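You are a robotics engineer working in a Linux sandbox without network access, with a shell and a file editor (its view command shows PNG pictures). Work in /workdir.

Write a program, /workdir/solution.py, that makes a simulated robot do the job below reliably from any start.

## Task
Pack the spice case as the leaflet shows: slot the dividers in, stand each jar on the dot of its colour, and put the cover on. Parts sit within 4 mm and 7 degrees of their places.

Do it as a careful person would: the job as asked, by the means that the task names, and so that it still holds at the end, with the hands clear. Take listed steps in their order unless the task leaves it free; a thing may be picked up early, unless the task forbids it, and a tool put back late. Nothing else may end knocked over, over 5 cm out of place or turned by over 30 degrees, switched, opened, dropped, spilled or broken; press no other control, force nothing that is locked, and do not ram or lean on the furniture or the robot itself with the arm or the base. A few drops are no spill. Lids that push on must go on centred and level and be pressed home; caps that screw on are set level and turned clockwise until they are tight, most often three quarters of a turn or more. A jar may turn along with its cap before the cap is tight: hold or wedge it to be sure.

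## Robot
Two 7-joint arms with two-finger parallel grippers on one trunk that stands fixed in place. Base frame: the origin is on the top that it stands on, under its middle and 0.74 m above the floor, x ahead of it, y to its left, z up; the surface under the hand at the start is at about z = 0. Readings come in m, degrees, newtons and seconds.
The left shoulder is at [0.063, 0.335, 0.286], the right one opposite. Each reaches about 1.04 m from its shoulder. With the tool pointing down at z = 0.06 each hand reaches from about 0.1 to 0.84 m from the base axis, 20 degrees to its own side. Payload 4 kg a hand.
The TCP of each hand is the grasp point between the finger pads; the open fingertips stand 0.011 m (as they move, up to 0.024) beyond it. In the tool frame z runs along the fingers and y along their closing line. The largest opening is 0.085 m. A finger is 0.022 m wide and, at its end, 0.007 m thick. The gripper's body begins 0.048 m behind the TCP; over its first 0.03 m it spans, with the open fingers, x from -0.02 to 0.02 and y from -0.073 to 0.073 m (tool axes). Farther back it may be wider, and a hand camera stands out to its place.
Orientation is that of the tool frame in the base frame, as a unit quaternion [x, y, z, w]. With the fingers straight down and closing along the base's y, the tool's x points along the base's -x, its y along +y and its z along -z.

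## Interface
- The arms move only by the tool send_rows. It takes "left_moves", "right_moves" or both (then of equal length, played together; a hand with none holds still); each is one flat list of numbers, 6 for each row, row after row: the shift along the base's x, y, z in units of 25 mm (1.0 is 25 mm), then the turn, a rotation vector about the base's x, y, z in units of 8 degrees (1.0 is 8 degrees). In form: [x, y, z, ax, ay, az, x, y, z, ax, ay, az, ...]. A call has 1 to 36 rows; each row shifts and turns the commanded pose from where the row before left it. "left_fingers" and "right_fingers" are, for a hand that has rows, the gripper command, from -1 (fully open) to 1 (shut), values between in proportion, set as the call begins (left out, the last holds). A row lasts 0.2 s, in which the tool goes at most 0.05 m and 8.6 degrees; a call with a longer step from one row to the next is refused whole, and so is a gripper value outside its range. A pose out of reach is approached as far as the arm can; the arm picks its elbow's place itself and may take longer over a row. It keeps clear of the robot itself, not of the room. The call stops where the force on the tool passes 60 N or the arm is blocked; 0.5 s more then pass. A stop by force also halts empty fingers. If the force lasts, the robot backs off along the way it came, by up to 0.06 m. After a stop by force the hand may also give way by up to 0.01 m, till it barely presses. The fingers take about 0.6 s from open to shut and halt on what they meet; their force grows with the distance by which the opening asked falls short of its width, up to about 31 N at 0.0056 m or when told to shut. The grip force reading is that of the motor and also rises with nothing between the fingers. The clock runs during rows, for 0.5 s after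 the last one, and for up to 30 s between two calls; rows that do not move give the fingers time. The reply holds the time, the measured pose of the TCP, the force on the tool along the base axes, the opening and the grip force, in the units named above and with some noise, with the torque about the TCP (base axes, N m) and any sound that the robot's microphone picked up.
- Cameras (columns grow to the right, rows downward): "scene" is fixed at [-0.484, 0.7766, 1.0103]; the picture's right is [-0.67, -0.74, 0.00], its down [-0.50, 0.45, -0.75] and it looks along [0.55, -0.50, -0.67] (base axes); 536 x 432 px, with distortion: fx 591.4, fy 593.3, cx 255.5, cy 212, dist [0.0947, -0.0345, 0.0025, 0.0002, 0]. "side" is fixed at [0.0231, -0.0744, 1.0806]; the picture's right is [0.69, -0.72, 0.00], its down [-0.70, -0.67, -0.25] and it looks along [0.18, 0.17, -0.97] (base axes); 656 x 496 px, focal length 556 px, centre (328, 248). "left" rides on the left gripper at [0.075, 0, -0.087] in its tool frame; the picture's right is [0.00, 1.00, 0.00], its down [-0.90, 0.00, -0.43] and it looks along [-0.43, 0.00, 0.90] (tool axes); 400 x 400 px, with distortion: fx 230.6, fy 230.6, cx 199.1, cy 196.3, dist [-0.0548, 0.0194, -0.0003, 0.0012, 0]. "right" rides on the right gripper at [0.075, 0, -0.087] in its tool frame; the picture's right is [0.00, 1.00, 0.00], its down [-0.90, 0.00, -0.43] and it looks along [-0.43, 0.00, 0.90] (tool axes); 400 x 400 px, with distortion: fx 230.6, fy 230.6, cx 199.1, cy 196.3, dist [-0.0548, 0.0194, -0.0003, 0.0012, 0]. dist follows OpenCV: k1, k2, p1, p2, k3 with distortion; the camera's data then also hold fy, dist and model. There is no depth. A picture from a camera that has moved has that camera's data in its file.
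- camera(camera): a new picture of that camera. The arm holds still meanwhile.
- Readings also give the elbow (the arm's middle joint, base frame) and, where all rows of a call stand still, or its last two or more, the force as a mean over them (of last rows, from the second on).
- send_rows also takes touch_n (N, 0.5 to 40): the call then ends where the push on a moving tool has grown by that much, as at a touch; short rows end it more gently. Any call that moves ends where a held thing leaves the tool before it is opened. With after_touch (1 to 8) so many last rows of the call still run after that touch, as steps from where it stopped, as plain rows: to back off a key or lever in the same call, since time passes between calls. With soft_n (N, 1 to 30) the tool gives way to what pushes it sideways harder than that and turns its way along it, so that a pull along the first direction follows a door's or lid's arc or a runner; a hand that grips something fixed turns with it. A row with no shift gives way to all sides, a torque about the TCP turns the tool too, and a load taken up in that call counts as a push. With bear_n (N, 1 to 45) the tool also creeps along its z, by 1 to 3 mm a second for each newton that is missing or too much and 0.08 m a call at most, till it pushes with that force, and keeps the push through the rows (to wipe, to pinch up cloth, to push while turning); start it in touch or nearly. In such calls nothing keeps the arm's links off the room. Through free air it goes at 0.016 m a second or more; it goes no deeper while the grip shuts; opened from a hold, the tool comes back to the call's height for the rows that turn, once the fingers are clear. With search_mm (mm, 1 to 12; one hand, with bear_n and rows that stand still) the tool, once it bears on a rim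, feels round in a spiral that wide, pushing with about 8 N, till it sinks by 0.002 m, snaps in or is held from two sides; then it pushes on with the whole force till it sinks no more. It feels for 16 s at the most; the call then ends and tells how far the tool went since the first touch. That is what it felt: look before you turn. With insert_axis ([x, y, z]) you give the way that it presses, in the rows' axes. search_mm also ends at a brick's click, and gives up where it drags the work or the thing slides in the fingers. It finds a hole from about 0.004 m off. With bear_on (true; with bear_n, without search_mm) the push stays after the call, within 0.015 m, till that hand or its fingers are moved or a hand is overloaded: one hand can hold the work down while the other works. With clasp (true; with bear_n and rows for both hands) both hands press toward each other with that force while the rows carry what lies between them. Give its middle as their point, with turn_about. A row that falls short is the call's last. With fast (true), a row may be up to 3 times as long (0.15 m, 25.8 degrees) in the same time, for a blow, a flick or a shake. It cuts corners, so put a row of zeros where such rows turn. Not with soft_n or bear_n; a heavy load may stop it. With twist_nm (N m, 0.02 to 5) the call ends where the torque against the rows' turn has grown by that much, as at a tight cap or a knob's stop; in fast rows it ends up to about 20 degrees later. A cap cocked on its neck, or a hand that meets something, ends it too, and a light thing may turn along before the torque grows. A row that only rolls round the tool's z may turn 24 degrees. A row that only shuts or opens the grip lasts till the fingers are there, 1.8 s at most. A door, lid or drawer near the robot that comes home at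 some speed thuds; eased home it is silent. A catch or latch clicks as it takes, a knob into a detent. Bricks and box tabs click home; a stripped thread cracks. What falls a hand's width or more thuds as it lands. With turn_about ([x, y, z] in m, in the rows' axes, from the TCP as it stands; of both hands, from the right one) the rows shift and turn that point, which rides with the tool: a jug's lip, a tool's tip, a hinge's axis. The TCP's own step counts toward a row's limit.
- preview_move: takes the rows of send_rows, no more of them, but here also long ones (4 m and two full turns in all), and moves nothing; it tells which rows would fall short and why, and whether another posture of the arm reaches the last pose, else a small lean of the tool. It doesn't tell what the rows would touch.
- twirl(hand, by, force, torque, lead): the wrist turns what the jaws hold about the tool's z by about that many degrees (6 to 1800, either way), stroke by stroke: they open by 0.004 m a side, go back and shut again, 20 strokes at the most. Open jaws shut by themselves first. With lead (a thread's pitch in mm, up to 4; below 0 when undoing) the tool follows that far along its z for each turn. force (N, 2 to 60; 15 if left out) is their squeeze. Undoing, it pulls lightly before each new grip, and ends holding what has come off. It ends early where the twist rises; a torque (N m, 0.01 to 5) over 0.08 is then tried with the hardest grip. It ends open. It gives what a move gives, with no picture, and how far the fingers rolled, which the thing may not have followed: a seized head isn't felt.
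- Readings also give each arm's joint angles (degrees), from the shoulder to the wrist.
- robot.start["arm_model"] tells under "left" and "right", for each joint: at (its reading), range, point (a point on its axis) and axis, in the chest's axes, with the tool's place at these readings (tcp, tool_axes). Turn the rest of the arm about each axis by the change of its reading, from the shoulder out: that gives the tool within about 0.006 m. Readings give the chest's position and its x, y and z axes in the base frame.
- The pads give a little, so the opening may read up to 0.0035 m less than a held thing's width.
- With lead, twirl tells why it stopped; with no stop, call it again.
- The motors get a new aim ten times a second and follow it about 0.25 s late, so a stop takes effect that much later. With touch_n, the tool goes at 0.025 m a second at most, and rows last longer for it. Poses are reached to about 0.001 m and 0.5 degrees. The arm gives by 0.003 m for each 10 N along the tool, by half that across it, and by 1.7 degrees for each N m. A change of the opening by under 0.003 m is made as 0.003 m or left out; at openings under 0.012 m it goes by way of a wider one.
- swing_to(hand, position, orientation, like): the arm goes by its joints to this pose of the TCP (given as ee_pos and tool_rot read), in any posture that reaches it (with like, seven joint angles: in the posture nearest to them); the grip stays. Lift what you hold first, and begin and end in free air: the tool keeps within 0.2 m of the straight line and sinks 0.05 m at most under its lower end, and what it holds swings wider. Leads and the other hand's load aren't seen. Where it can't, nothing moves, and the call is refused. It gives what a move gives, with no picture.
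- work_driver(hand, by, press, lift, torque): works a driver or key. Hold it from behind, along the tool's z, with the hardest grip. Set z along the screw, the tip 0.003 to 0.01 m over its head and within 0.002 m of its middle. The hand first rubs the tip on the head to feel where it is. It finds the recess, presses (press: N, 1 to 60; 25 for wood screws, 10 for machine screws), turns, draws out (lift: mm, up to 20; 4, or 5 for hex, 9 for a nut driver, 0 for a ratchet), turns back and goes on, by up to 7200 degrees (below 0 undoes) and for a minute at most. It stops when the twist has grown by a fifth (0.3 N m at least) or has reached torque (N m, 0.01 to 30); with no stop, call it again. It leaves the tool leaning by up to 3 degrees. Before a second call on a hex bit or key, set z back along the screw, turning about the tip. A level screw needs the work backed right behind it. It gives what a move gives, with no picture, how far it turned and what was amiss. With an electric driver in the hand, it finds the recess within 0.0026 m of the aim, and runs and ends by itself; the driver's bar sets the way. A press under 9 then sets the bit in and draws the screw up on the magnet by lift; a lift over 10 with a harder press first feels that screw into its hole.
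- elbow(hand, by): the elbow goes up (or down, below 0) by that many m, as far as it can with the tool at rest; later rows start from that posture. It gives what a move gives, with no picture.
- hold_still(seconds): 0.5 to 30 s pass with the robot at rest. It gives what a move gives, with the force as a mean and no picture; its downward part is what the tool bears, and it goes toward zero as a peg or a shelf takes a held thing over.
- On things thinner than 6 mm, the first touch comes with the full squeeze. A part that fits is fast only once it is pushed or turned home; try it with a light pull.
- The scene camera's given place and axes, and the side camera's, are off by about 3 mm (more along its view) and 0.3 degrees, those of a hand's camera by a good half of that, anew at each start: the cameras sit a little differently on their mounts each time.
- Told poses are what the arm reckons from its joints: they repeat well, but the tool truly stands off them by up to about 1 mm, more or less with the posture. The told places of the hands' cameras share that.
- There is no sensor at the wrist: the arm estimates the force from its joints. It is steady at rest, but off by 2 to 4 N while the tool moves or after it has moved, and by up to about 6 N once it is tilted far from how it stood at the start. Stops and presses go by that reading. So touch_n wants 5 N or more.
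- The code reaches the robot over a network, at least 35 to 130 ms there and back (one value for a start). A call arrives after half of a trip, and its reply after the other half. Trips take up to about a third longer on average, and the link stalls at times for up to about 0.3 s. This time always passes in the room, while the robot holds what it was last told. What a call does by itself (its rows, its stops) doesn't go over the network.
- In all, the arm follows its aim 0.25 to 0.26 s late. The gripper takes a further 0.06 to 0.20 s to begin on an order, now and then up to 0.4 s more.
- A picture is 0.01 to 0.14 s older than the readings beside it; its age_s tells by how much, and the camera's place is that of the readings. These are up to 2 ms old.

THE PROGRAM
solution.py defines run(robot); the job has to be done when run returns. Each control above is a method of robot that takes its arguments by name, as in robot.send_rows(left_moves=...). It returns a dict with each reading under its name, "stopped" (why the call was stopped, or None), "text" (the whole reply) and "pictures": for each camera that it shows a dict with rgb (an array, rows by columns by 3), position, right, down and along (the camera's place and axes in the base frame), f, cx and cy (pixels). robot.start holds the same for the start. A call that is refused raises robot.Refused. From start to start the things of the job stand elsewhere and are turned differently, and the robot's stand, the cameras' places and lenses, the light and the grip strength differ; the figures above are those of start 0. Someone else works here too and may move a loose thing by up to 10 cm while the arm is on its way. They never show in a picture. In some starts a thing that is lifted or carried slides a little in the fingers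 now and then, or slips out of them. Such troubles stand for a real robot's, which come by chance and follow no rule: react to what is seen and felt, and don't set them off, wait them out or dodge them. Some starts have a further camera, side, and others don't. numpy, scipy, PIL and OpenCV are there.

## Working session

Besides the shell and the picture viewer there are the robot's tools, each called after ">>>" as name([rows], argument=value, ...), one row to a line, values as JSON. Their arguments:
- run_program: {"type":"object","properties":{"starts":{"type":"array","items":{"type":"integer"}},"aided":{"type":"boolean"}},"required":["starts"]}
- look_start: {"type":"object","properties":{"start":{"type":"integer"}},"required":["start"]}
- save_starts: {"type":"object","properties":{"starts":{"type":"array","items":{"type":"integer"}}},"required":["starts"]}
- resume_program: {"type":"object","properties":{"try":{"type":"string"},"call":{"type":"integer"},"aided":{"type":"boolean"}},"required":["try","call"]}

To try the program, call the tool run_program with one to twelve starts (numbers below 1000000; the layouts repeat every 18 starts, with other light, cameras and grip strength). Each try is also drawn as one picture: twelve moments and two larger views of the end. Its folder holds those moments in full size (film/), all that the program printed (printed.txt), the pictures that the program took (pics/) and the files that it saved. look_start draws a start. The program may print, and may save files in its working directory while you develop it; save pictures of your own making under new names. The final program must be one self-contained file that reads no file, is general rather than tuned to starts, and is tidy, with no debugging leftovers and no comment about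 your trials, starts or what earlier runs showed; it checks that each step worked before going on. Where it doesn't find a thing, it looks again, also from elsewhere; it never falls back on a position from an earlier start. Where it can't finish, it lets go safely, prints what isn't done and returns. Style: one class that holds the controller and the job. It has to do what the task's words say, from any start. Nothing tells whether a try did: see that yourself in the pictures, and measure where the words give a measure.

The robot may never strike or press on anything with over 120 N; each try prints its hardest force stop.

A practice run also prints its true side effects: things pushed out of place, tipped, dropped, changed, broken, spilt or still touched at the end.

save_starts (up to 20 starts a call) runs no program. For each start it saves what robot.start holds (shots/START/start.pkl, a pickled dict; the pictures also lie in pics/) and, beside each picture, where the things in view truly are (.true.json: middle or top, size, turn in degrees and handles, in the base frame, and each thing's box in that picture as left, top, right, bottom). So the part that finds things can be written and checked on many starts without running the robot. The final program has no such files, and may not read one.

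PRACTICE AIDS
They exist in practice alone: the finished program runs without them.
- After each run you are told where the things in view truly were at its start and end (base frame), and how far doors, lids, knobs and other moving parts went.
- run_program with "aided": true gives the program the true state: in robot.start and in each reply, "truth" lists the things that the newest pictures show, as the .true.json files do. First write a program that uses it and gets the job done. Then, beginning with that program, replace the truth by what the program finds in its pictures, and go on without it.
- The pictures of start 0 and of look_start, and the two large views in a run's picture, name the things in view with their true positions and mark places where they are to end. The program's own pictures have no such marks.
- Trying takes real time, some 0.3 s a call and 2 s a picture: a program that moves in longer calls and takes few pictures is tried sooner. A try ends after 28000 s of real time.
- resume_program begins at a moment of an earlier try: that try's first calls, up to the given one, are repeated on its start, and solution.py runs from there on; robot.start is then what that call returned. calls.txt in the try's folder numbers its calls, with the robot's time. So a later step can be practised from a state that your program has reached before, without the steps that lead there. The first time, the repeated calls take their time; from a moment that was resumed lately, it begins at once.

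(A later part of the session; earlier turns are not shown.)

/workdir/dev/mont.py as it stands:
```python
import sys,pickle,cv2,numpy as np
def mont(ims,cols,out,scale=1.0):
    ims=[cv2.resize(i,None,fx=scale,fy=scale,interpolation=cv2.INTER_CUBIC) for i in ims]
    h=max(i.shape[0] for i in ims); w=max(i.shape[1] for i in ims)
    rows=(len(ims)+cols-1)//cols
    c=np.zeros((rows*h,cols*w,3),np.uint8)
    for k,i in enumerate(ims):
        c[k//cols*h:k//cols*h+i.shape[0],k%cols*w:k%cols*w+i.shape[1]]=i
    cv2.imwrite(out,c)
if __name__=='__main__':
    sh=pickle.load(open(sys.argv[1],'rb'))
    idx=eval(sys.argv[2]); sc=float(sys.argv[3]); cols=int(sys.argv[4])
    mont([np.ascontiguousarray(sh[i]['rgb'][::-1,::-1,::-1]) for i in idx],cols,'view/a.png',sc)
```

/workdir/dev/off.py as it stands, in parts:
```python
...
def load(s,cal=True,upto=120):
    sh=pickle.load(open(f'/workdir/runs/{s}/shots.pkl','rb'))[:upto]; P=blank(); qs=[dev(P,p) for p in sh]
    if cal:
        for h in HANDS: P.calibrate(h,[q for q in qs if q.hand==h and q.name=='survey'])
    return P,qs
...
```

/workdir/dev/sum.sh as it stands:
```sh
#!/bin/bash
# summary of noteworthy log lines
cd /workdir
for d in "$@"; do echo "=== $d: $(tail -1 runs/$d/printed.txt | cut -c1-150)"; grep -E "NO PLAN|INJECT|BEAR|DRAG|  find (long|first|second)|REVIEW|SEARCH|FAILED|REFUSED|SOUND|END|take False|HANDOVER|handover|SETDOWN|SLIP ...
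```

```bash
cd /workdir; cat src/d_move.py
```

```text
    # ------------------------------------------------------------------ the arms

    def note(self, reply):
        """Keeps the readings of a reply; tells whether its call ran through."""
        for hand in HANDS:
            self.tool[hand] = shift(*reply[hand + "_ee_pos"])
            self.tool[hand][:3, :3] = Rotation.from_quat(reply[hand + "_tool_rot"]).as_matrix()
            self.width[hand] = reply[hand + "_grip_width"]
            self.elbow[hand] = np.array(reply[hand + "_elbow"])
            self.joints[hand] = reply[hand + "_joint angles"]
        return not reply.get("stopped")

    def span(self, hand, poses):
        """From the shoulder to the wrist."""
        return poses[..., :3, 3] - WRIST * poses[..., :3, 2] - self.shoulder[hand]

    def split(self, hand, poses):
        """A tool's orientation as its lean from straight down, the arm's bearing, and the roll against that bearing."""
        axis, x = poses[..., :3, 2], poses[..., :3, 0]
        level = x - (axis - UP) * x[..., 2:] / np.minimum(axis[..., 2:] - 1, -1e-9)
        bearing = heading(self.span(hand, poses))
        return swing(-UP, axis), bearing, wrap(heading(level) - bearing)

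    def roll(self, hand):
        """The tool's present roll, counted on past half a turn."""
        rough = self.roll_sense[hand] * (self.joints[hand][6] + 0.6 * self.joints[hand][4])
        return rough + wrap(self.split(hand, self.tool[hand])[2] - rough)

    def strain(self, hand, poses):
        """A cost that rises toward the limits of the arm and is infinite beyond them."""
        span = self.span(hand, poses)
        length, line = norm(span, axis=-1), unit(span)
        cosine = np.clip((length ** 2 + FOREARM ** 2 - UPPER_ARM ** 2) / (2 * length * FOREARM), -1, 1)[..., None]
        bend = angle(cosine * line - np.sqrt(1 - cosine ** 2) * unit(UP - line * line[..., 2:]), poses[..., :3, 2])
        cost = (excess(0.275 - length, 0.025) + excess(length - 0.66, 0.05) + excess(bend - 95, 15)
                + excess(np.abs(self.split(hand, poses)[2]) - 130, 35))
        return np.where((length > 0.249) & (length < 0.72) & (bend < 116), cost, np.inf)

    def obstacles(self, *skipped):
        """The solids of the robot's mast and arm bases and of the things on the table."""
        solids = [(shift(z=0.03), (0.052, 0.03)), (shift(-0.03, 0, 0.09), (0.095, 0.028, 0.018)),
                  (shift(-0.014, 0, 0.1) @ turn(y=-12.5) @ shift(z=0.4), (0.025, 0.4))]
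        solids += [(shift(*self.shoulder[hand][:2], 0.16), (0.052, 0.17)) for hand in HANDS]
        return solids + self.solids({name: pose for name, pose in self.things.items() if name not in skipped})

    def arm_solids(self, hand):
        """The solids of an arm as it stands, with its load."""
        solids = self.hand_solids(self.tool[hand], self.width[hand])
        for end in (self.shoulder[hand], self.shoulder[hand] + self.span(hand, self.tool[hand])):
            link = end - self.elbow[hand]
            solids.append((shift(*(end - link / 2)) @ turn(*swing(UP, unit(link))), (0.05, norm(link) / 2)))
        if self.holds(hand):
            solids += self.solids({self.load.name: self.tool[hand] @ self.load.grip})
        return solids

    def load_balls(self, name, grip):
        """Small balls along the edges of a held thing, in the tool frame."""
        edges = self.shapes[name].edges
        points = edges[::5, 0] if name in JARS else np.linspace(edges[:, 0], edges[:, 1], 4, endpoint=False).reshape(-1, 3)
        return np.column_stack([apply(grip, points), np.full(len(points), 0.001)])

    def clearance(self, poses, balls, solids):
        """For each tool pose, the least distance of the balls from the table and the solids."""
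        points = apply(np.asarray(poses), balls[:, :3])
        return (np.minimum(points[..., 2], self.gap(points, solids)) - balls[:, 3]).min(-1)

    def sweep(self, hand, start, goal, roll):
        """Poses along a line that bends round the shoulder; the wrist rolls the way that keeps it in its range."""
        (lean_a, bearing_a, roll_a), (lean_b, bearing_b, roll_b) = self.split(hand, start), self.split(hand, goal)
        yaw = bearing_a + roll + wrap(roll_a - roll)
        spin = bearing_b + roll_b - yaw
        if abs(wrap(spin)) < 20:
            spin = wrap(spin)
        line = goal[:3, 3] - start[:3, 3]
        count = int(np.ceil(max(norm(line) / 0.035, np.hypot(spin, norm(lean_b - lean_a)) / 7.5, 1)))
        poses = []
        for t in np.arange(1, count) / count:
            pose = shift(*(start[:3, 3] + t * line)) @ turn(*(lean_a + t * (lean_b - lean_a))) @ turn(z=yaw + t * spin + 180) @ DOWN
            span = self.span(hand, pose)
            lack = np.sqrt(max(0.255 ** 2 - span[2] ** 2, 0.15 ** 2)) - norm(span[:2])
            poses.append(shift(*(max(lack, 0) * unit(span[:2]))) @ pose)
        return poses + [goal], yaw + spin - bearing_b

    def route(self, hand, start, goal, roll, balls, solids):
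        """Poses that lead up, across and down, as low as keeps the balls clear; None if there is no room."""
        ends = np.array([start, goal])
        lowest = (apply(ends, balls[:, :3])[..., 2] - balls[:, 3]).min(1)
        levels = ends[:, 2, 3] + np.maximum(CRUISE - lowest, 0)
        best = (0.008, None)
        for rise, lead in itertools.product((0, 0.05, 0.1, 0.16, 0.23, 0.3), (None, 0, 1)):
            stops = [shift(z=max(level, levels.min() + rise) - pose[2, 3]) @ pose for level, pose in zip(levels, ends)]
            if lead is not None:
                stops.insert(1, shift(*(stops[1 - lead] - stops[lead])[:3, 3] / 2) @ stops[lead])
            stops = [start, *stops, goal]
            path, allowance, rolled = [], [], roll
            for i, (a, b) in enumerate(zip(stops, stops[1:])):
                if not near(a, b, 1e-4, 0.01):
                    leg, rolled = self.sweep(hand, a, b, rolled)
                    path += leg
                    allowance += [0.01 if i in (0, len(stops) - 2) else 0] * len(leg)
            if norm(self.span(hand, np.array(path)), axis=-1).max() < 0.725:
                room = min((self.clearance(path, balls, solids) + allowance).min(), 0.03)
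                room -= 0.006 * np.isinf(self.strain(hand, np.array(path))).sum()
                if room > best[0] + 0.002:
                    best = (room, path)
            if best[0] > 0.025:
                break
        return best[1]

    def way(self, hand, goal):
        """A route for the hand from where it is, or None."""
        if near(self.tool[hand], goal, 0.02, 10):
            return [goal]
        balls = self.hand_balls(self.width[hand])
        if self.holds(hand):
            balls = np.vstack([balls, self.load_balls(self.load.name, self.load.grip)])
        return self.route(hand, self.tool[hand], goal, self.roll(hand), balls, self.obstacles() + self.arm_solids(OTHER[hand]))

    def rows(self, hand, poses):
        chain = np.array([self.tool[hand], *poses])
        return np.hstack([np.diff(chain[:, :3, 3], axis=0) / 0.025, rotvec(chain[1:] @ inv(chain[:-1])) / 8])

    def in_reach(self, hand, poses):
        kept = np.unique(np.linspace(len(poses) - 1, 0, 36).round().astype(int))
        try:
            reply = self.robot.preview_move(**{hand + "_moves": self.rows(hand, [poses[i] for i in kept]).ravel().tolist()})
        except self.robot.Refused:
            return False
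        return "fall short" not in reply["text"]

    def follow(self, hand, poses, step=0.04, **options):
        """Moves through the poses in rows of at most one step; tells whether nothing stopped the hand."""
        rows = []
        for row in self.rows(hand, poses):
            count = int(np.ceil(max(norm(row[:3]) * 0.025 / step, norm(row[3:]) * 8 / 8.4, 1e-6)))
            rows += [row / count] * count
        rows.append(np.zeros(6))
        return all(self.note(self.robot.send_rows(**{hand + "_moves": np.ravel(rows[i:i + 36]).tolist()}, **options))
                   for i in range(0, len(rows), 36))

    def settle(self, hand, goal, touch=10):
        """Feels its way straight to a pose close by and corrects what is left over."""
        for _ in range(3):
            if near(self.tool[hand], goal, 0.0004, 0.3) or not self.follow(hand, [goal], step=0.005, touch_n=touch):
                break
        return near(self.tool[hand], goal, 0.004, 3)

    def travel(self, hand, goal):
        path = self.way(hand, goal)
        return bool(path) and self.follow(hand, path) and near(self.tool[hand], goal, 0.015, 6)

    def fingers(self, hand, opening):
        self.note(self.robot.send_rows(**{hand + "_moves": [0.0] * 6, hand + "_fingers": 1 - 2 * opening / OPEN}))

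    def park(self, hand):
        """Takes the hand to its own side and brings its elbow back up."""
        home = HOME[hand]
        if not self.holds(hand):
            self.watched = None
        if not near(self.tool[hand], home, 0.02, 8) and not self.travel(hand, home):
            self.travel(OTHER[hand], HOME[OTHER[hand]])
            if not self.travel(hand, home):
                self.follow(hand, [shift(z=max(0.3 - self.tool[hand][2, 3], 0)) @ self.tool[hand]], touch_n=20)
                self.travel(hand, home)
        askew = max(abs(self.joints[hand][2]), abs(self.joints[hand][4])) > 30
        if (askew or not near(self.tool[hand], home, 0.02, 8)) and self.tool[hand][2, 3] > 0.25:
            self.swing_to(hand, home)

    def swing_to(self, hand, pose):
        try:
            self.note(self.robot.swing_to(hand=hand, position=pose[:3, 3].tolist(), like=POSTURE,
                                          orientation=Rotation.from_matrix(pose[:3, :3]).as_quat().tolist()))
        except self.robot.Refused:
            self.note(self.robot.elbow(hand=hand, by=0.2))

    def holds(self, hand):
        return self.load is not None and self.load.hand == hand

    # ------------------------------------------------------------------ looking

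    def look(self, hand):
        return self.develop(hand, self.robot.camera(camera=hand)["pictures"][hand])

    @staticmethod
    def view_pose(target, distance, bearing, slope):
        """The tool pose whose camera sees a target from a distance, along a bearing and at a slope from the vertical."""
        eye = shift(*target) @ turn(z=bearing) @ turn(y=-slope) @ shift(z=distance)
        return eye @ turn(y=12) @ DOWN @ shift(*-CAMERA_MOUNT[:3, 3])

    def go_to_view(self, hand, points, distances, slopes, bearing_cost, keep_off=()):
        """Takes the hand to the handiest pose over the table from which its camera sees most of the points."""
        options = list(itertools.product(distances, range(0, 360, 15), slopes))
        poses = np.array([self.view_pose(points.mean(0), *option) for option in options])
        arms = self.arm_solids(OTHER[hand])
        room = self.clearance(poses, self.hand_balls(OPEN), self.obstacles() + arms + list(keep_off))
        wrists = poses[:, :3, 3] - 0.15 * poses[:, :3, 2]
        beyond = np.abs(wrists[:, :2] - (0.33, 0)) - np.maximum(np.abs(points.mean(0)[:2] - (0.33, 0)), (0.3, 0.5))
        costs = self.strain(hand, poses) + excess(beyond, 0.03).sum(1) + np.where(room > 0.03, excess(0.05 - room, 0.02), np.inf)
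        for i in np.flatnonzero(np.isfinite(costs)):
            distance, bearing, slope = options[i]
            eye = (poses[i] @ CAMERA_MOUNT)[:3, 3]
            costs[i] += (3 * self.hidden(eye, points, self.obstacles() + arms, -0.003).mean() + bearing_cost(bearing)
                         + 10 * distance + abs(slope - slopes[0]) / 30 + abs(wrap(bearing + SIDE[hand] * 90)) / 180)
        for i in np.argsort(costs)[:min(6, np.isfinite(costs).sum())]:
            path = self.way(hand, poses[i])
            if path and self.in_reach(hand, path):
                return self.follow(hand, path)
        return False

    def look_round(self, target, distance, count):
        """Pictures of a point from different sides, taken by a free hand."""
        hand = OTHER[self.load.hand] if self.load else min(HANDS, key=lambda h: norm(self.shoulder[h] - target))
        self.park(OTHER[hand])
        pictures = []

        def sameness(bearing):
            return sum(excess(80 - abs(wrap(bearing - heading(self.eye(p)[:3, 2]))), 40) for p in pictures)

        for _ in range(count):
            if self.go_to_view(hand, np.array(circle(0.02, 0.045, *target[:2], 6)), [distance], (30, 15, 45), sameness):
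                pictures.append(self.look(hand))
        return pictures

    def look_over_table(self):
        """Pictures of the whole table, taken by the free hands."""
        self.overview = []
        for hand in HANDS:
            self.park(hand)
        for hand in HANDS:
            if not self.holds(hand):
                self.overview += [self.look(hand) for view in SURVEY[hand] if self.travel(hand, self.view_pose(*view))]
                self.park(hand)

    def review(self, place, lost=None):
        """Looks over the table and closely at a place; finds a lost thing anew, and whatever else is not where it was."""
        self.things.pop(lost, None)
        self.look_over_table()
        pictures = self.look_round(place, 0.32, 3) + self.overview
        for name in sorted(THINGS, key=lambda name: name == lost != "case"):
            if name in self.packed or self.load and name == self.load.name:
                continue
            guess = self.refine(name, self.things[name], pictures) if name in self.things else None
            if guess and guess.quality > 0.56 and guess.likely:
                self.things[name], self.sources[name] = guess.pose, pictures
            elif name == lost:
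                self.find(name, pictures, np.repeat(place[:2], 2) + (-0.2, 0.2, -0.2, 0.2)) or self.find(name, pictures)
            elif not guess or guess.seen > 40:
                self.find(name, pictures)

    def search(self, name):
        """Looks for a thing closely, all over the table, if it is missing."""
        for x, y in itertools.product((0.18, 0.5), (-0.45, -0.15, 0.15, 0.45)):
            if name not in self.things:
                self.find(name, self.look_round(np.array([x, y, 0]), 0.34, 2), (x - 0.25, x + 0.25, y - 0.25, y + 0.25))
        if name not in self.things:
            raise RuntimeError(f"the {name} is nowhere to be seen")

    def survey(self):
        """Calibrates the hand cameras, finds the things and reads the colours of the case's dots."""
        for hand in HANDS:
            x, y, z = self.tool[hand][:3, 3]
            self.fingers(hand, OPEN)
            self.follow(hand, [shift(0.36 - x, SIDE[hand] * np.clip(SIDE[hand] * y, 0.25, 0.5) - y, 0.33 - z) @ self.tool[hand]])
        for hand in HANDS:
            self.swing_to(hand, HOME[hand])
        self.look_over_table()
        self.first_overview = self.overview
        for hand in HANDS:
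            self.calibrate(hand, [picture for picture in self.overview if picture.hand == hand])
        for name in THINGS:
            self.find(name, self.overview)
        self.search("leaflet")
        self.search("case")
        if not self.read_dots(self.sources["case"]) and not self.read_dots(self.look_round(middle(self.things["case"]), 0.3, 3)):
            raise RuntimeError("the colours of the dots cannot be read")

    def read_dots(self, pictures):
        """Gives each jar the cell whose dot has its colour; tells whether the colours were plain to see."""
        case, walls = self.things["case"], self.solids({"case": self.things["case"]})
        scores = np.zeros((len(JARS), len(CELLS)))
        for j, cell in enumerate(CELLS):
            points = apply(case, circle(0.009, FLOOR, *cell, 6))
            views = [p for p in pictures if not self.hidden(self.eye(p)[:3, 3], points, walls, -0.001).any()]
            if views:
                scores[:, j] = [self.evidence(views, jar, points[None]).mean() for jar in JARS]
        jars, cells = linear_sum_assignment(-scores)
        self.cells = {JARS[i]: CELLS[j] for i, j in zip(jars, cells)}
        self.shapes["case"] = self.case_shape()
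        return np.sort(scores[jars, cells])[1] > 0.3
```

```bash
cd /workdir; N=60 dev/sum.sh 016_start80 016_start86
```

```text
=== 016_start80: Stopped: the second cross divider does not go into its place. Not packed: second cross divider.
 39   97 INJECT long divider 8 13 [0.32 0.03 0.15]
 41   99   TRAVEL FAILED left [ 0.33 -0.07  0.1 ] [0.32 0.03 0.15] [38.7, 28.0, -16.3, 102.4, 10.3, 56.8, 6.7]
 41   99 SLIPPED long divider [0.32 0.03 0.15]
 44  105 REVIEW long divider [0.32 0.03 0.14]
 74  159   find long divider (0.315 -0.007 0.040 t90 y-137) err [-1.1 -0.   0.6] tilt 90 yaw +0.3
 74  159   truth long divider [0.316, -0.007, 0.039] 90 -137.0
 74  159 NO PLAN long divider 2
 88  193 HANDOVER long divider
109  223   handover True
145  279 INJECT first cross divider 9 11 [ 0.29 -0.06  0.15]
147  281   TRAVEL FAILED left [ 0.29 -0.06  0.1 ] [ 0.29 -0.06  0.15] [30.4, 41.6, -54.4, 96.3, 42.0, 66.5, 44.8]
147  281 SLIPPED first cross divider [ 0.29 -0.06  0.15]
150  288 REVIEW first cross divider [ 0.31 -0.05  0.14]
178  336   find first cross divider (0.309 -0.048 0.028 t0 y37) err [-2.5 -0.7  1.5] tilt 1 yaw -0.2
178  336   truth cross divider [0.242, 0.294, 0.031] 0 -93.0
178  336   truth cross divider [0.311, -0.047, 0.026] 1 -143.0
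193  372 INJECT second cross divider 1 15 [0.24 0.26 0.13]
195  374   TRAVEL FAILED left [ 0.32 -0.11  0.11] [0.24 0.26 0.13] [48.6, 15.8, 2.1, 135.8, 21.1, 48.2, -150.7]
195  374 SLIPPED second cross divider [0.24 0.26 0.13]
198  381 REVIEW second cross divider [0.24 0.29 0.11]
227  424   find second cross divider (0.264 0.292 0.020 t114 y-93) err [-0.8 -0.3  0.9] tilt 114 yaw +0.3
227  424   truth cross divider [0.265, 0.292, 0.019] 114 -93.0
227  424   truth cross divider [0.311, -0.047, 0.026] 1 -143.0
227  424 NO PLAN second cross divider 2
237  454   stop: stopped in row 7 (left hand): touch 10
239  457   take False width 0.0851 [0.3, 28.0, 0.0, 115.9, 1.1, 60.5, 91.6]
239  457 REVIEW second cross divider [0.27 0.29 0.02]
268  503   find second cross divider (0.264 0.292 0.020 t114 y-93) err [-0.7 -0.5  0.5] tilt 114 yaw +0.3
268  503   truth cross divider [0.265, 0.292, 0.019] 114 -93.0
268  503   truth cross divider [0.311, -0.047, 0.026] 1 -143.0
268  503 NO PLAN second cross divider 2
283  537   take False width 0.0848 [7.4, 28.2, 7.2, 118.2, -2.4, 58.7, 94.2]
283  537 REVIEW second cross divider [0.27 0.29 0.02]
312  583   find second cross divider (0.258 0.291 0.019 t113 y-92) err [-1.  -0.6  0.4] tilt 112 yaw +0.3
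312  583   truth cross divider [0.259, 0.292, 0.019] 112 -92.0
312  583   truth cross divider [0.311, -0.047, 0.026] 1 -143.0
312  583 NO PLAN second cross divider 2
322  613   stop: stopped in row 7 (left hand): touch 10
326  620   take False width 0.0851 [8.8, 24.1, 7.3, 121.4, -3.8, 55.7, 92.7]
326  620 REVIEW second cross divider [0.27 0.29 0.02]
355  666   find second cross divider (0.256 0.291 0.020 t114 y-92) err [-0.9 -0.6  1. ] tilt 113 yaw +0.4
355  666   truth cross divider [0.257, 0.292, 0.019] 113 -92.0
355  666   truth cross divider [0.311, -0.047, 0.026] 1 -143.0
355  666 NO PLAN second cross divider 2
369  701   take False width 0.0851 [11.0, 28.0, 15.3, 119.7, -6.1, 58.5, 100.4]
369  701 REVIEW second cross divider [0.26 0.29 0.02]
398  748   find second cross divider (0.247 0.288 0.019 t112 y-90) err [-0.7 -0.   0.2] tilt 112 yaw -0.0
398  748   truth cross divider [0.248, 0.288, 0.019] 112 -90.0
398  748   truth cross divider [0.311, -0.047, 0.026] 1 -143.0
398  748 NO PLAN second cross divider 2
412  784   take False width 0.0851 [10.2, 25.4, 13.9, 123.2, -5.5, 55.1, 97.4]
412  784 REVIEW second cross divider [0.26 0.29 0.02]
442  833   find second cross divider (0.236 0.284 0.011 t89 y-87) err [-0.5 -0.6  0.5] tilt 90 yaw +0.3
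442  833   truth cross divider [0.237, 0.285, 0.011] 90 -87.0
442  833   truth cross divider [0.311, -0.047, 0.026] 1 -143.0
442  833 NO PLAN second cross divider 2
453  870   stop: stopped in row 6 (right hand): touch 10
455  873   take False width 0.0848 [55.2, 53.1, -39.2, 65.8, 32.7, 71.0, 0.5]
455  873 REVIEW second cross divider [0.24 0.28 0.01]
483  916   find second cross divider (0.236 0.284 0.011 t88 y-87) err [-0.5 -0.5  0.5] tilt 90 yaw +0.2
=== 016_start86: Stopped: the long divider does not go into its place. Not packed: long divider, first cross divider, second cross divider.
 39   95 INJECT long divider 13 16 [ 0.36 -0.03  0.15]
 41   98   TRAVEL FAILED left [ 0.36 -0.05  0.1 ] [ 0.36 -0.03  0.15] [36.9, 31.6, -24.6, 98.3, 22.5, 52.4, -86.1]
 41   98 SLIPPED long divider [ 0.36 -0.03  0.15]
 44  104 REVIEW long divider [ 0.36 -0.03  0.14]
 72  148   find long divider (0.361 -0.019 0.023 t39 y-166) err [0.6 0.1 0.6] tilt 38 yaw -0.4
 72  148   truth long divider [0.36, -0.019, 0.022] 38 -166.0
 72  148 NO PLAN long divider 2
 72  148 NO PLAN long divider False
 72  148 DRAG long divider 11 ('left', array([456.,  14.,  55.]), array([-49., -47.,   0.]))
 81  198 REVIEW long divider [ 0.31 -0.06  0.03]
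110  249   find long divider (0.308 -0.048 0.022 t40 y-162) err [ 0.5  0.9 -0.1] tilt 38 yaw -0.2
110  249   truth long divider [0.307, -0.049, 0.022] 38 -162.0
110  249 NO PLAN long divider 2
110  249 NO PLAN long divider False
110  249 DRAG long divider 12 ('right', array([400.,  -8.,  55.]), array([-46., -50.,   0.]))
117  289 REVIEW long divider [ 0.26 -0.09  0.03]
147  342   find long divider (0.254 -0.076 0.022 t40 y-159) err [0.3 1.  0.2] tilt 39 yaw +0.2
147  342   truth long divider [0.254, -0.077, 0.022] 39 -159.0
147  342 NO PLAN long divider 2
147  342 NO PLAN long divider False
147  342 DRAG long divider 11 ('right', array([344., -31.,  55.]), array([-43., -53.,   0.]))
154  385 REVIEW long divider [ 0.21 -0.12  0.03]
183  436   find long divider (0.199 -0.095 0.023 t39 y-154) err [0.3 0.9 0.6] tilt 39 yaw -0.4
183  436   truth long divider [0.199, -0.096, 0.022] 39 -154.0
183  436 NO PLAN long divider 2
183  436 NO PLAN long divider False
183  436 DRAG long divider 12 ('left', array([ 105., -129.,   56.]), array([68., -5.,  0.]))
192  487 REVIEW long divider [ 0.27 -0.1   0.03]
221  537   find long divider (0.256 -0.074 0.022 t39 y28) err [0.2 1.1 0. ] tilt 39 yaw -0.3
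221  537   truth long divider [0.256, -0.075, 0.022] 39 -152.0
221  537 NO PLAN long divider 2
221  537 NO PLAN long divider False
221  537 DRAG long divider 12 ('right', array([340., -19.,  54.]), array([-36., -57.,   0.]))
228  581 REVIEW long divider [ 0.22 -0.13  0.03]
257  628   find long divider (0.202 -0.098 0.021 t40 y-151) err [-0.6  0.  -0.5] tilt 39 yaw -0.6
257  628   truth long divider [0.203, -0.098, 0.022] 39 -150.0
257  628 NO PLAN long divider 2
257  628 NO PLAN long divider False
257  628 DRAG long divider 30 ('left', array([136., -99.,  59.]), array([ -0., -68.,   0.]))
265  684 REVIEW long divider [ 0.2  -0.16  0.03]
294  734   find long divider (0.198 -0.102 0.022 t40 y33) err [-0.2 -0.1  0.4] tilt 39 yaw +0.2
294  734   truth long divider [0.198, -0.102, 0.022] 39 -147.0
294  734 NO PLAN long divider 2
295  760 NO PLAN long divider False
295  760 DRAG long divider 31 ('left', array([ 132., -108.,   61.]), array([  2., -48.,   0.]))
302  786 REVIEW long divider [ 0.2  -0.15  0.03]
330  832   find long divider (0.195 -0.109 0.022 t40 y-142) err [ 0.4  0.5 -0.1] tilt 39 yaw -0.5
330  832   truth long divider [0.195, -0.11, 0.022] 39 -141.0
330  832 NO PLAN long divider 2
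340  869   stop: stopped in row 3 (right hand): touch 10
342  872   take False width 0.0853 [1.1, -92.5, -76.6, 125.2, -40.7, 80.7, -4.8]
342  872 REVIEW long divider [ 0.19 -0.11  0.03]
372  922   find long divider (0.209 -0.109 0.022 t41 y-137) err [ 0.7  0.7 -0. ] tilt 40 yaw -0.6
372  922   truth long divider [0.208, -0.11, 0.022] 40 -136.0
372  922 NO PLAN long divider 2
382  959   stop: stopped in row 3 (right hand): touch 10
384  962   take False width 0.0853 [2.8, -102.2, -68.3, 130.2, -44.5, 84.8, 7.9]
384  962 REVIEW long divider [ 0.2  -0.11  0.03]
414 1017   find long divider (0.224 -0.107 0.022 t40 y-132) err [0.6 1.5 0.3] tilt 41 yaw +0.1
414 1017   truth long divider [0.223, -0.109, 0.022] 41 -132.0
```

```bash
cd /workdir; cat dev/v1.py; cat dev/off.py; grep -n "" runs/016_start86/log.txt | sed -n 20,75p | cut -c1-200
```

```text
import sys; sys.path.insert(0,'dev')
from off import *
run=sys.argv[1]; idx=[int(a) for a in sys.argv[2:]]
sh=pickle.load(open(f'/workdir/runs/{run}/shots.pkl','rb'))
ims=[]
for i in idx:
    p=sh[i]; im=cv2.resize((255*(undist(p)/255.)**0.8).astype(np.uint8),None,fx=1.5,fy=1.5,interpolation=cv2.INTER_CUBIC)[::-1,::-1].copy()
    cv2.putText(im,f"{i} {p['hand']} {p['name']} c{p['call']}",(5,20),0,0.6,(0,0,255),2); ims.append(im)
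n=min(3,len(ims))
while len(ims)%n: ims.append(np.zeros_like(ims[0]))
cv2.imwrite('view/v.png',np.vstack([np.hstack(ims[i:i+n]) for i in range(0,len(ims),n)]))
import pickle,cv2,numpy as np,sys,glob,time,os
sys.path.insert(0,'/workdir/dev')
np.set_printoptions(precision=2,suppress=True,linewidth=200)
src=''.join(open(f).read() for f in sorted(glob.glob('/workdir/src/*.py')))
exec(compile(src,'core','exec'))
from mont import mont
class Fake:
    Refused=ValueError
    def __init__(s,n=0): s.start=pickle.load(open(f'/workdir/shots/{n}/start.pkl','rb'))
def blank(n=0): return Packer(Fake(n))
def dev(P,p):
    P.note(p['state'])
    q=P.develop(p['hand'],p); q.raw=p; q.name=p['name']; return q
def truth(p):
    out={};tilt={};k=0
    for t in p['truth'] or []:
        n=t['name']; c=np.array(t['centre'])
        if n=='spice case': key,h='case',.025
        elif n=='spice case cover': key,h='cover',.0375
        elif n=='long divider': key,h=n,.022
        elif n=='cross divider': key,h=CROSS[k],.022; k+=1
        elif 'leaflet' in n: out['leaflet']=shift(c[0]-0.0965,c[1],0); tilt['leaflet']=0; continue
        elif n.endswith(' jar'): key,h=n[:-4],.035
        else: continue
        out[key]=shift(*c)@turn(z=t['yaw'])@shift(z=-h); tilt[key]=t['tilt']
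    return out,tilt
def undist(p):
    K=np.array([[p['f'],0,p['cx']-.5],[0,p['f'],p['cy']-.5],[0,0,1]])
    return cv2.undistort(np.ascontiguousarray(p['rgb'][:,:,::-1]),K,np.array(p['dist']))
def draw(P,q,poses,scale=2,crop=None,gamma=0.8,others=None):
    im=cv2.resize((255*(undist(q.raw)/255.)**gamma).astype(np.uint8),None,fx=scale,fy=scale,interpolation=cv2.INTER_CUBIC)
    for n,T in poses.items():
        pts,_=P.outline(n,T,q,{k:v for k,v in {**(others or {}),**poses}.items() if k!=n})
        if len(pts)==0: continue
        for u in P.project(q,pts)[0]:
            cv2.circle(im,tuple(np.round(((u+.5)*scale-.5)*16).astype(int)),16,(255,255,0) if n!='case' else (0,255,0),-1,cv2.LINE_AA,4)
    if crop is not None:
        c=P.project(q,np.array([crop[0]]))[0][0]; r=crop[1]
        c=np.clip(c,r,400-r); a=np.round((c-r)*scale).astype(int); im=im[a[1]:a[1]+int(2*r*scale),a[0]:a[0]+int(2*r*scale)]
    return np.ascontiguousarray(im[::-1,::-1])
RUNS=['006_start0','007_start19','007_start20','007_start22','007_start24','007_start27','007_start28']
def load(s,cal=True,upto=120):
    sh=pickle.load(open(f'/workdir/runs/{s}/shots.pkl','rb'))[:upto]; P=blank(); qs=[dev(P,p) for p in sh]
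    if cal:
        for h in HANDS: P.calibrate(h,[q for q in qs if q.hand==h and q.name=='survey'])
    return P,qs
def restore(P,q):
    r=q.raw; P.things=dict(r['things']); P.packed=dict(r['packed']); P.cells=dict(r['cells']); P.load=r['load'] and SimpleNamespace(**r['load']); P.shapes['case']=P.case_shape(); P.note(r['state'])
20: 24   53   find rack (0.337 0.224 0.011 t0 y-89) err [ 1.   0.1 -1.6] tilt 0 yaw +0.3
21: 24   53     refine tray [0, 1, 2] q 0.55 c 0.88 n 354 (0.332 -0.411 0.004 t0 y-2) err [-4.7 -4.2 -1. ] tilt 0 yaw +89.5
22: 24   53     refine tray [0, 1, 2] q 0.74 c 0.87 n 356 (0.338 -0.406 0.004 t0 y-91) err [ 0.5  0.8 -1.2] tilt 0 yaw -0.5
23: 24   53     refine tray [0, 1, 2] q 0.74 c 0.84 n 356 (0.337 -0.406 0.004 t0 y89) err [ 0.5  0.8 -1.2] tilt 0 yaw -0.5
24: 24   53   find tray (0.338 -0.406 0.004 t0 y-91) err [ 0.5  0.8 -1.2] tilt 0 yaw -0.5
25: 24   53     refine long divider [0, 1, 2] q 0.59 c 0.69 n 288 (0.301 0.223 0.030 t1 y-88) err [ 0.1  0.1 -1.1] tilt 0 yaw +0.6
26: 24   53   find long divider (0.301 0.223 0.030 t1 y-88) err [ 0.1  0.1 -1.1] tilt 0 yaw +0.6
27: 24   53     refine first cross divider [0, 1, 2] q 0.62 c 0.84 n 172 (0.230 0.290 0.030 t0 y-89) err [ 0.   0.6 -1.2] tilt 0 yaw +0.1
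28: 24   53     refine first cross divider [0, 1, 2] q 0.68 c 0.80 n 187 (0.233 0.153 0.030 t1 y-89) err [ 0.1  0.1 -1.2] tilt 0 yaw +0.2
29: 24   53   find first cross divider (0.233 0.153 0.030 t1 y-89) err [ 0.1  0.1 -1.2] tilt 0 yaw +0.2
30: 24   53     refine second cross divider [0, 1, 2] q 0.62 c 0.84 n 172 (0.230 0.290 0.030 t0 y-89) err [ 0.   0.6 -1.2] tilt 0 yaw +0.1
31: 24   53   find second cross divider (0.230 0.290 0.030 t0 y-89) err [ 0.   0.6 -1.2] tilt 0 yaw +0.1
32: 24   53     refine mint [0, 1, 2] q 0.63 c 0.84 n 341 (0.246 -0.364 0.044 t1 y48) err [ 0.3  0.5 -0.2] tilt 0 yaw +0.0
33: 24   53     refine mint [0, 1, 2] q 0.35 c 0.62 n 248 (0.235 -0.391 0.030 t82 y85) err [-11.2 -26.3 -14.4] tilt 0 yaw +0.0
34: 24   53     refine mint [0, 1, 2] q 0.27 c 0.56 n 264 (0.250 -0.336 0.028 t82 y-112) err [  3.6  29.2 -16.2] tilt 0 yaw +0.0
35: 24   53   find mint (0.246 -0.364 0.044 t1 y48) err [ 0.3  0.5 -0.2] tilt 0 yaw +0.0
36: 24   53     refine paprika [0, 1, 2] q 0.60 c 0.94 n 230 (0.288 -0.532 0.042 t1 y-96) err [-0.9  0.6 -2.2] tilt 0 yaw +0.0
37: 24   53     refine paprika [0, 1, 2] q 0.30 c 0.68 n 145 (0.263 -0.544 0.034 t101 y46) err [-26.3 -11.3  -9.8] tilt 0 yaw +0.0
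38: 24   53     refine paprika [0, 1, 2] q 0.30 c 0.75 n 154 (0.295 -0.528 0.030 t101 y-158) err [  6.    5.2 -14.2] tilt 0 yaw +0.0
39: 24   53   find paprika (0.288 -0.532 0.042 t1 y-96) err [-0.9  0.6 -2.2] tilt 0 yaw +0.0
40: 24   53     refine turmeric [0, 1, 2] q 0.57 c 0.84 n 464 (0.272 -0.191 0.035 t0 y-7) err [ 0.5 -0.4 -0.1] tilt 0 yaw +0.0
41: 24   53     refine turmeric [0, 1, 2] q 0.30 c 0.74 n 357 (0.271 -0.201 0.027 t87 y98) err [ -1.4 -10.2  -8. ] tilt 0 yaw +0.0
42: 24   53     refine turmeric [0, 1, 2] q 0.35 c 0.65 n 352 (0.271 -0.188 0.032 t98 y108) err [-1.1  2.8 -3. ] tilt 0 yaw +0.0
43: 24   53     refine turmeric [0, 1, 2] q 0.32 c 0.69 n 363 (0.267 -0.180 0.021 t90 y-92) err [ -4.5  11.3 -14.3] tilt 0 yaw +0.0
44: 24   53     refine turmeric [0, 1, 2] q 0.32 c 0.62 n 389 (0.271 -0.191 0.029 t82 y-66) err [-1.4  0.5 -5.9] tilt 0 yaw +0.0
45: 24   53     refine turmeric [0, 1, 2] q 0.30 c 0.70 n 349 (0.271 -0.202 0.025 t91 y76) err [ -0.8 -10.8 -10.2] tilt 0 yaw +0.0
46: 24   53     refine turmeric [0, 1, 2] q 0.31 c 0.67 n 329 (0.282 -0.186 0.028 t96 y-132) err [ 9.8  4.6 -7.5] tilt 0 yaw +0.0
47: 24   53     refine turmeric [0, 1, 2] q 0.28 c 0.67 n 404 (0.258 -0.196 0.036 t71 y23) err [-13.5  -5.2   0.6] tilt 0 yaw +0.0
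48: 24   53     refine turmeric [0, 1, 2] q 0.29 c 0.64 n 351 (0.290 -0.193 0.027 t110 y156) err [18.3 -2.2 -8.1] tilt 0 yaw +0.0
49: 24   53     refine turmeric [0, 1, 2] q 0.28 c 0.67 n 368 (0.263 -0.186 0.024 t90 y-52) err [ -8.7   5.5 -10.7] tilt 0 yaw +0.0
50: 24   53     refine turmeric [0, 1, 2] q 0.28 c 0.67 n 423 (0.256 -0.189 0.027 t66 y-6) err [-15.8   2.3  -7.9] tilt 0 yaw +0.0
51: 24   53     refine turmeric [0, 1, 2] q 0.31 c 0.65 n 326 (0.277 -0.181 0.028 t94 y-137) err [ 5.5  9.5 -7.4] tilt 0 yaw +0.0
52: 24   53     refine turmeric [0, 1, 2] q 0.29 c 0.59 n 349 (0.283 -0.196 0.024 t103 y163) err [ 10.5  -5.3 -11.1] tilt 0 yaw +0.0
53: 24   53     refine turmeric [0, 1, 2] q 0.33 c 0.61 n 360 (0.266 -0.191 0.025 t114 y-163) err [ -5.6   0.2 -10.5] tilt 0 yaw +0.0
54: 24   53     refine turmeric [0, 1, 2] q 0.34 c 0.54 n 400 (0.287 -0.193 0.032 t70 y-8) err [14.7 -1.9 -2.9] tilt 0 yaw +0.0
55: 24   53     refine turmeric [0, 1, 2] q 0.31 c 0.51 n 349 (0.260 -0.188 0.020 t97 y156) err [-12.    3.  -14.9] tilt 0 yaw +0.0
56: 24   53   find turmeric (0.272 -0.191 0.035 t0 y-7) err [ 0.5 -0.4 -0.1] tilt 0 yaw +0.0
57: 24   53     refine sumac [0, 1, 2] q 0.63 c 0.87 n 195 (0.202 -0.533 0.040 t3 y-4) err [-2.9  0.6 -4. ] tilt 0 yaw +0.0
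58: 24   53     refine sumac [0, 1, 2] q 0.29 c 0.73 n 134 (0.200 -0.546 0.029 t84 y130) err [ -5.4 -12.2 -14.6] tilt 0 yaw +0.0
59: 24   53     refine sumac [0, 1, 2] q 0.38 c 0.58 n 156 (0.193 -0.536 0.035 t102 y-125) err [-11.5  -2.3  -9.1] tilt 0 yaw +0.0
60: 24   53   find sumac (0.202 -0.533 0.040 t3 y-4) err [-2.9  0.6 -4. ] tilt 0 yaw +0.0
61: 24   53     refine pepper [0, 1, 2] q 0.59 c 0.77 n 331 (0.363 -0.293 0.043 t2 y8) err [ 0.  -0.3 -0.6] tilt 0 yaw +0.0
62: 24   53     refine pepper [0, 1, 2] q 0.38 c 0.69 n 231 (0.362 -0.288 0.020 t100 y-82) err [ -1.5   5.4 -24. ] tilt 0 yaw +0.0
63: 24   53     refine pepper [0, 1, 2] q 0.37 c 0.62 n 233 (0.368 -0.290 0.028 t102 y-48) err [  5.2   2.9 -15.6] tilt 0 yaw +0.0
64: 24   53   find pepper (0.363 -0.293 0.043 t2 y8) err [ 0.  -0.3 -0.6] tilt 0 yaw +0.0
65: 24   53     refine salt [0, 1, 2] q 0.82 c 0.84 n 87 (0.412 -0.515 0.048 t1 y-46) err [-0.3  0.4  3.9] tilt 0 yaw +0.0
66: 24   53     refine salt [0, 1, 2] q 0.23 c 0.65 n 85 (0.394 -0.517 0.030 t91 y-1) err [-18.   -1.5 -13.9] tilt 0 yaw +0.0
67: 24   53     refine salt [0, 1, 2] q 0.23 c 0.65 n 76 (0.396 -0.524 0.029 t92 y30) err [-15.8  -8.7 -15.2] tilt 0 yaw +0.0
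68: 24   53   find salt (0.412 -0.515 0.048 t1 y-46) err [-0.3  0.4  3.9] tilt 0 yaw +0.0
69: 24   53 dots True {'mint': (np.float64(1.0), np.float64(0.5)), 'paprika': (np.float64(0.0), np.float64(0.5)), 'turmeric': (np.float64(-1.0), np.float64(0.5)), 'sumac': (np.float64(1.0), np.float64
70: 25   53 PLAN long divider left cost 1.92 lean 6/6 roll 123/63 w 0.003 goal [ 0.37 -0.05  0.  ] 7.7s
71: 27   77     refine long divider [8] q 0.80 c 0.31 n 115 (0.301 0.223 0.030 t1 y-89) err [ 0.2 -0.3 -1.1] tilt 0 yaw +0.3
72: 27   77     refine long divider [8, 0, 1] q 0.66 c 0.64 n 409 (0.301 0.223 0.030 t2 y-89) err [ 0.2 -0.1 -1.1] tilt 0 yaw +0.4
73: 29   79     refine long divider [9] q 0.81 c 0.34 n 154 (0.301 0.226 0.030 t2 y-89) err [-0.1  3.2 -1. ] tilt 0 yaw +0.3
74: 29   79     refine long divider [9, 8, 0] q 0.70 c 0.60 n 591 (0.301 0.223 0.030 t2 y-89) err [ 0.  -0.1 -1. ] tilt 0 yaw +0.3
75: 37   90   take True width 0.0027 [28.0, 27.1, -1.4, 134.3, 12.2, 23.8, -132.0]
```

```bash
cd /workdir; awk '$1>=195 && $1<=330' runs/016_start80/log.txt | grep -v "refine \(mint\|paprika\|turmeric\|sumac\|pepper\|salt\|leaflet\|cover\|tray\|case\|rack\)" | cut -c1-200 | head -70
```

```text
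195  374   TRAVEL FAILED left [ 0.32 -0.11  0.11] [0.24 0.26 0.13] [48.6, 15.8, 2.1, 135.8, 21.1, 48.2, -150.7]
195  374 SLIPPED second cross divider [0.24 0.26 0.13]
198  381 REVIEW second cross divider [0.24 0.29 0.11]
209  400   swing left [10.3, 2.9, 34.7, 105.4, -1.9, 72.4, -35.0] [-12.8, 3.1, 10.1, 104.8, -0.8, 72.2, -36.9]
227  424   find rack False
227  424     refine second cross divider [58, 59, 60] q 0.36 c 0.06 n 323 (0.241 0.304 0.031 t0 y-92) err [-24.5  11.5  11.6] tilt 114 yaw +0.6
227  424     refine second cross divider [58, 59, 60] q 0.32 c 0.01 n 303 (0.233 0.153 0.030 t0 y-93) err [ -31.9 -139.2   11.4] tilt 114 yaw +0.1
227  424     refine second cross divider [58, 59, 60] q 0.30 c 0.56 n 177 (0.341 -0.088 0.023 t2 y38) err [ 29.8 -41.4  -3.3] tilt 1 yaw +0.7
227  424     refine second cross divider [58, 59, 60] q 0.86 c 0.93 n 590 (0.264 0.292 0.020 t114 y-93) err [-0.8 -0.3  0.9] tilt 114 yaw +0.3
227  424     refine second cross divider [58, 59, 60] q 0.82 c 0.92 n 585 (0.264 0.292 0.020 t66 y87) err [-0.8 -0.3  0.9] tilt 114 yaw +0.3
227  424     refine second cross divider [58, 59, 60] q 0.46 c 0.86 n 449 (0.269 0.297 0.029 t59 y75) err [ 4.   4.9 10.2] tilt 114 yaw -11.8
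227  424   find second cross divider (0.264 0.292 0.020 t114 y-93) err [-0.8 -0.3  0.9] tilt 114 yaw +0.3
227  424   truth cross divider [0.265, 0.292, 0.019] 114 -93.0
227  424   truth cross divider [0.311, -0.047, 0.026] 1 -143.0
227  424 NO PLAN second cross divider 2
228  424 PLAN second cross divider left cost 3.57 lean 24/24 roll -91/-91 w 0.044 goal False 7.3s
230  444     refine second cross divider [61] q 0.86 c 0.89 n 172 (0.265 0.292 0.020 t114 y-92) err [0.  0.3 1.1] tilt 114 yaw +0.6
230  444     refine second cross divider [61, 58, 59] q 0.84 c 0.93 n 763 (0.265 0.292 0.020 t114 y-93) err [-0.3  0.1  0.7] tilt 114 yaw +0.2
232  446     refine second cross divider [62] q 0.81 c 0.89 n 173 (0.265 0.293 0.019 t117 y-93) err [-0.2  0.6  0.4] tilt 114 yaw +0.4
232  446     refine second cross divider [62, 61, 58] q 0.83 c 0.94 n 936 (0.265 0.292 0.020 t115 y-93) err [-0.3  0.1  0.8] tilt 114 yaw +0.3
237  454   stop: stopped in row 7 (left hand): the force on the tool changed by as much as was asked; the commanded pose now li touch 10
239  457   take False width 0.0851 [0.3, 28.0, 0.0, 115.9, 1.1, 60.5, 91.6]
239  457 REVIEW second cross divider [0.27 0.29 0.02]
250  478   swing left [11.9, 3.0, 36.6, 105.6, -2.2, 72.2, -34.6] [-10.6, 3.1, 12.4, 104.9, -1.0, 72.1, -36.5]
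268  503     refine second cross divider [71, 72, 73] q 0.36 c 0.03 n 320 (0.238 0.292 0.029 t0 y-93) err [-27.1  -0.3  10.4] tilt 114 yaw +0.4
268  503     refine second cross divider [71, 72, 73] q 0.31 c 0.01 n 357 (0.233 0.155 0.030 t0 y-92) err [ -32.1 -136.9   10.9] tilt 114 yaw +0.7
268  503     refine second cross divider [71, 72, 73] q 0.29 c 0.57 n 170 (0.339 -0.089 0.021 t3 y37) err [ 28.4 -41.9  -4.5] tilt 1 yaw +0.1
268  503     refine second cross divider [71, 72, 73] q 0.86 c 0.92 n 589 (0.264 0.292 0.020 t114 y-93) err [-0.7 -0.5  0.5] tilt 114 yaw +0.3
268  503     refine second cross divider [71, 72, 73] q 0.82 c 0.92 n 584 (0.264 0.292 0.020 t65 y87) err [-0.7 -0.5  0.6] tilt 114 yaw +0.3
268  503     refine second cross divider [71, 72, 73] q 0.47 c 0.05 n 413 (0.221 0.311 0.026 t36 y87) err [-44.1  18.8   6.8] tilt 114 yaw +0.3
268  503   find second cross divider (0.264 0.292 0.020 t114 y-93) err [-0.7 -0.5  0.5] tilt 114 yaw +0.3
268  503   truth cross divider [0.265, 0.292, 0.019] 114 -93.0
268  503   truth cross divider [0.311, -0.047, 0.026] 1 -143.0
268  503 NO PLAN second cross divider 2
269  503 PLAN second cross divider left cost 3.41 lean 24/24 roll -90/-90 w 0.044 goal False 5.1s
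271  519     refine second cross divider [74] q 0.89 c 0.89 n 140 (0.265 0.292 0.020 t111 y-92) err [-0.   0.3  0.8] tilt 114 yaw +0.6
271  519     refine second cross divider [74, 71, 72] q 0.84 c 0.93 n 759 (0.265 0.292 0.019 t114 y-93) err [-0.3 -0.   0.5] tilt 114 yaw +0.3
273  521     refine second cross divider [75] q 0.83 c 0.89 n 185 (0.265 0.293 0.020 t110 y-92) err [-0.2  0.5  0.7] tilt 114 yaw +0.6
273  521     refine second cross divider [75, 74, 71] q 0.83 c 0.93 n 932 (0.265 0.292 0.019 t114 y-93) err [-0.3  0.2  0.4] tilt 114 yaw +0.3
283  537   take False width 0.0848 [7.4, 28.2, 7.2, 118.2, -2.4, 58.7, 94.2]
283  537 REVIEW second cross divider [0.27 0.29 0.02]
285  545   swing left [11.2, 2.5, 35.1, 105.7, -1.8, 71.8, -35.6] [-13.4, 3.2, 9.0, 104.8, -0.3, 72.2, -37.4]
312  583   find rack False
312  583     refine second cross divider [84, 85, 86] q 0.39 c 0.01 n 374 (0.230 0.292 0.030 t1 y-91) err [-29.2   0.1  11. ] tilt 112 yaw +0.5
312  583     refine second cross divider [84, 85, 86] q 0.33 c 0.00 n 368 (0.226 0.154 0.030 t1 y-91) err [ -33.1 -138.5   10.9] tilt 112 yaw +0.8
312  583     refine second cross divider [84, 85, 86] q 0.29 c 0.54 n 179 (0.340 -0.089 0.023 t3 y38) err [ 29.4 -41.8  -2.8] tilt 1 yaw +0.9
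312  583     refine second cross divider [84, 85, 86] q 0.76 c 0.91 n 552 (0.258 0.291 0.020 t66 y88) err [-1.  -0.7  0.5] tilt 112 yaw +0.3
312  583     refine second cross divider [84, 85, 86] q 0.80 c 0.92 n 549 (0.258 0.291 0.019 t113 y-92) err [-1.  -0.6  0.4] tilt 112 yaw +0.3
312  583     refine second cross divider [84, 85, 86] q 0.54 c 0.01 n 452 (0.217 0.305 0.020 t59 y90) err [-42.5  13.1   0.7] tilt 112 yaw +1.6
312  583   find second cross divider (0.258 0.291 0.019 t113 y-92) err [-1.  -0.6  0.4] tilt 112 yaw +0.3
312  583   truth cross divider [0.259, 0.292, 0.019] 112 -92.0
312  583   truth cross divider [0.311, -0.047, 0.026] 1 -143.0
312  583 NO PLAN second cross divider 2
313  583 PLAN second cross divider left cost 3.15 lean 23/23 roll -87/-87 w 0.044 goal False 7.6s
315  603     refine second cross divider [87] q 0.86 c 0.90 n 164 (0.259 0.292 0.020 t112 y-91) err [-0.  -0.4  0.6] tilt 112 yaw +0.7
315  603     refine second cross divider [87, 84, 85] q 0.79 c 0.92 n 720 (0.258 0.292 0.019 t112 y-92) err [-0.6 -0.4 -0.1] tilt 112 yaw +0.4
317  605     refine second cross divider [88] q 0.81 c 0.89 n 177 (0.259 0.292 0.019 t113 y-92) err [-0.4 -0.  -0.2] tilt 112 yaw +0.5
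317  605     refine second cross divider [88, 87, 84] q 0.79 c 0.93 n 894 (0.259 0.292 0.019 t111 y-92) err [-0.4 -0.2 -0.1] tilt 112 yaw +0.5
322  613   stop: stopped in row 7 (left hand): the force on the tool changed by as much as was asked; the commanded pose now li touch 10
326  620   take False width 0.0851 [8.8, 24.1, 7.3, 121.4, -3.8, 55.7, 92.7]
326  620 REVIEW second cross divider [0.27 0.29 0.02]
328  628   swing left [10.4, 2.7, 34.4, 105.6, -1.5, 72.2, -35.8] [-11.5, 3.1, 11.1, 104.9, -0.4, 72.2, -37.3]
```

```bash
cd /workdir; python - <<'E'
import pickle
for r in ('016_start80','016_start86'):
    sh=pickle.load(open(f'runs/{r}/shots.pkl','rb'))
    print(r,[(i,p['call'],p['name'][:6]) for i,p in enumerate(sh) if 10<i<105 and ('take' in p['name'] or 'look_round' in p['name'])][:40])
E
python dev/v1.py 016_start80 58 59 60 62 75 88
```

```text
016_start80 [(18, 67, 'insert'), (19, 71, 'insert'), (20, 74, 'insert'), (21, 77, 'take'), (22, 79, 'take'), (25, 95, 'hand_o'), (26, 97, 'hand_o'), (35, 134, 'take'), (36, 136, 'take'), (45, 172, 'insert'), (46, 175, 'insert'), (47, 178, 'insert'), (48, 183, 'take'), (49, 185, 'take'), (58, 221, 'insert'), (59, 224, 'insert'), (60, 227, 'insert'), (61, 230, 'take'), (62, 232, 'take'), (71, 262, 'review'), (72, 265, 'review'), (73, 268, 'review'), (74, 271, 'take'), (75, 273, 'take'), (84, 306, 'review'), (85, 309, 'review'), (86, 312, 'review'), (87, 315, 'take'), (88, 317, 'take'), (97, 349, 'review'), (98, 352, 'review'), (99, 355, 'review'), (100, 358, 'take'), (101, 360, 'take')]
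016_start86 [(18, 66, 'insert'), (19, 69, 'insert'), (20, 72, 'insert'), (29, 103, 'push/r'), (30, 107, 'push/r'), (31, 110, 'push/r'), (40, 140, 'push/r'), (41, 144, 'push/r'), (42, 147, 'push/r'), (51, 176, 'push/r'), (52, 180, 'push/r'), (53, 183, 'push/r'), (62, 214, 'push/r'), (63, 218, 'push/r'), (64, 221, 'push/r'), (73, 251, 'push/r'), (74, 254, 'push/r'), (75, 257, 'push/r'), (84, 287, 'push/r'), (85, 291, 'push/r'), (86, 294, 'push/r'), (95, 324, 'push/r'), (96, 327, 'push/r'), (97, 330, 'push/r'), (98, 333, 'take'), (99, 335, 'take')]
```

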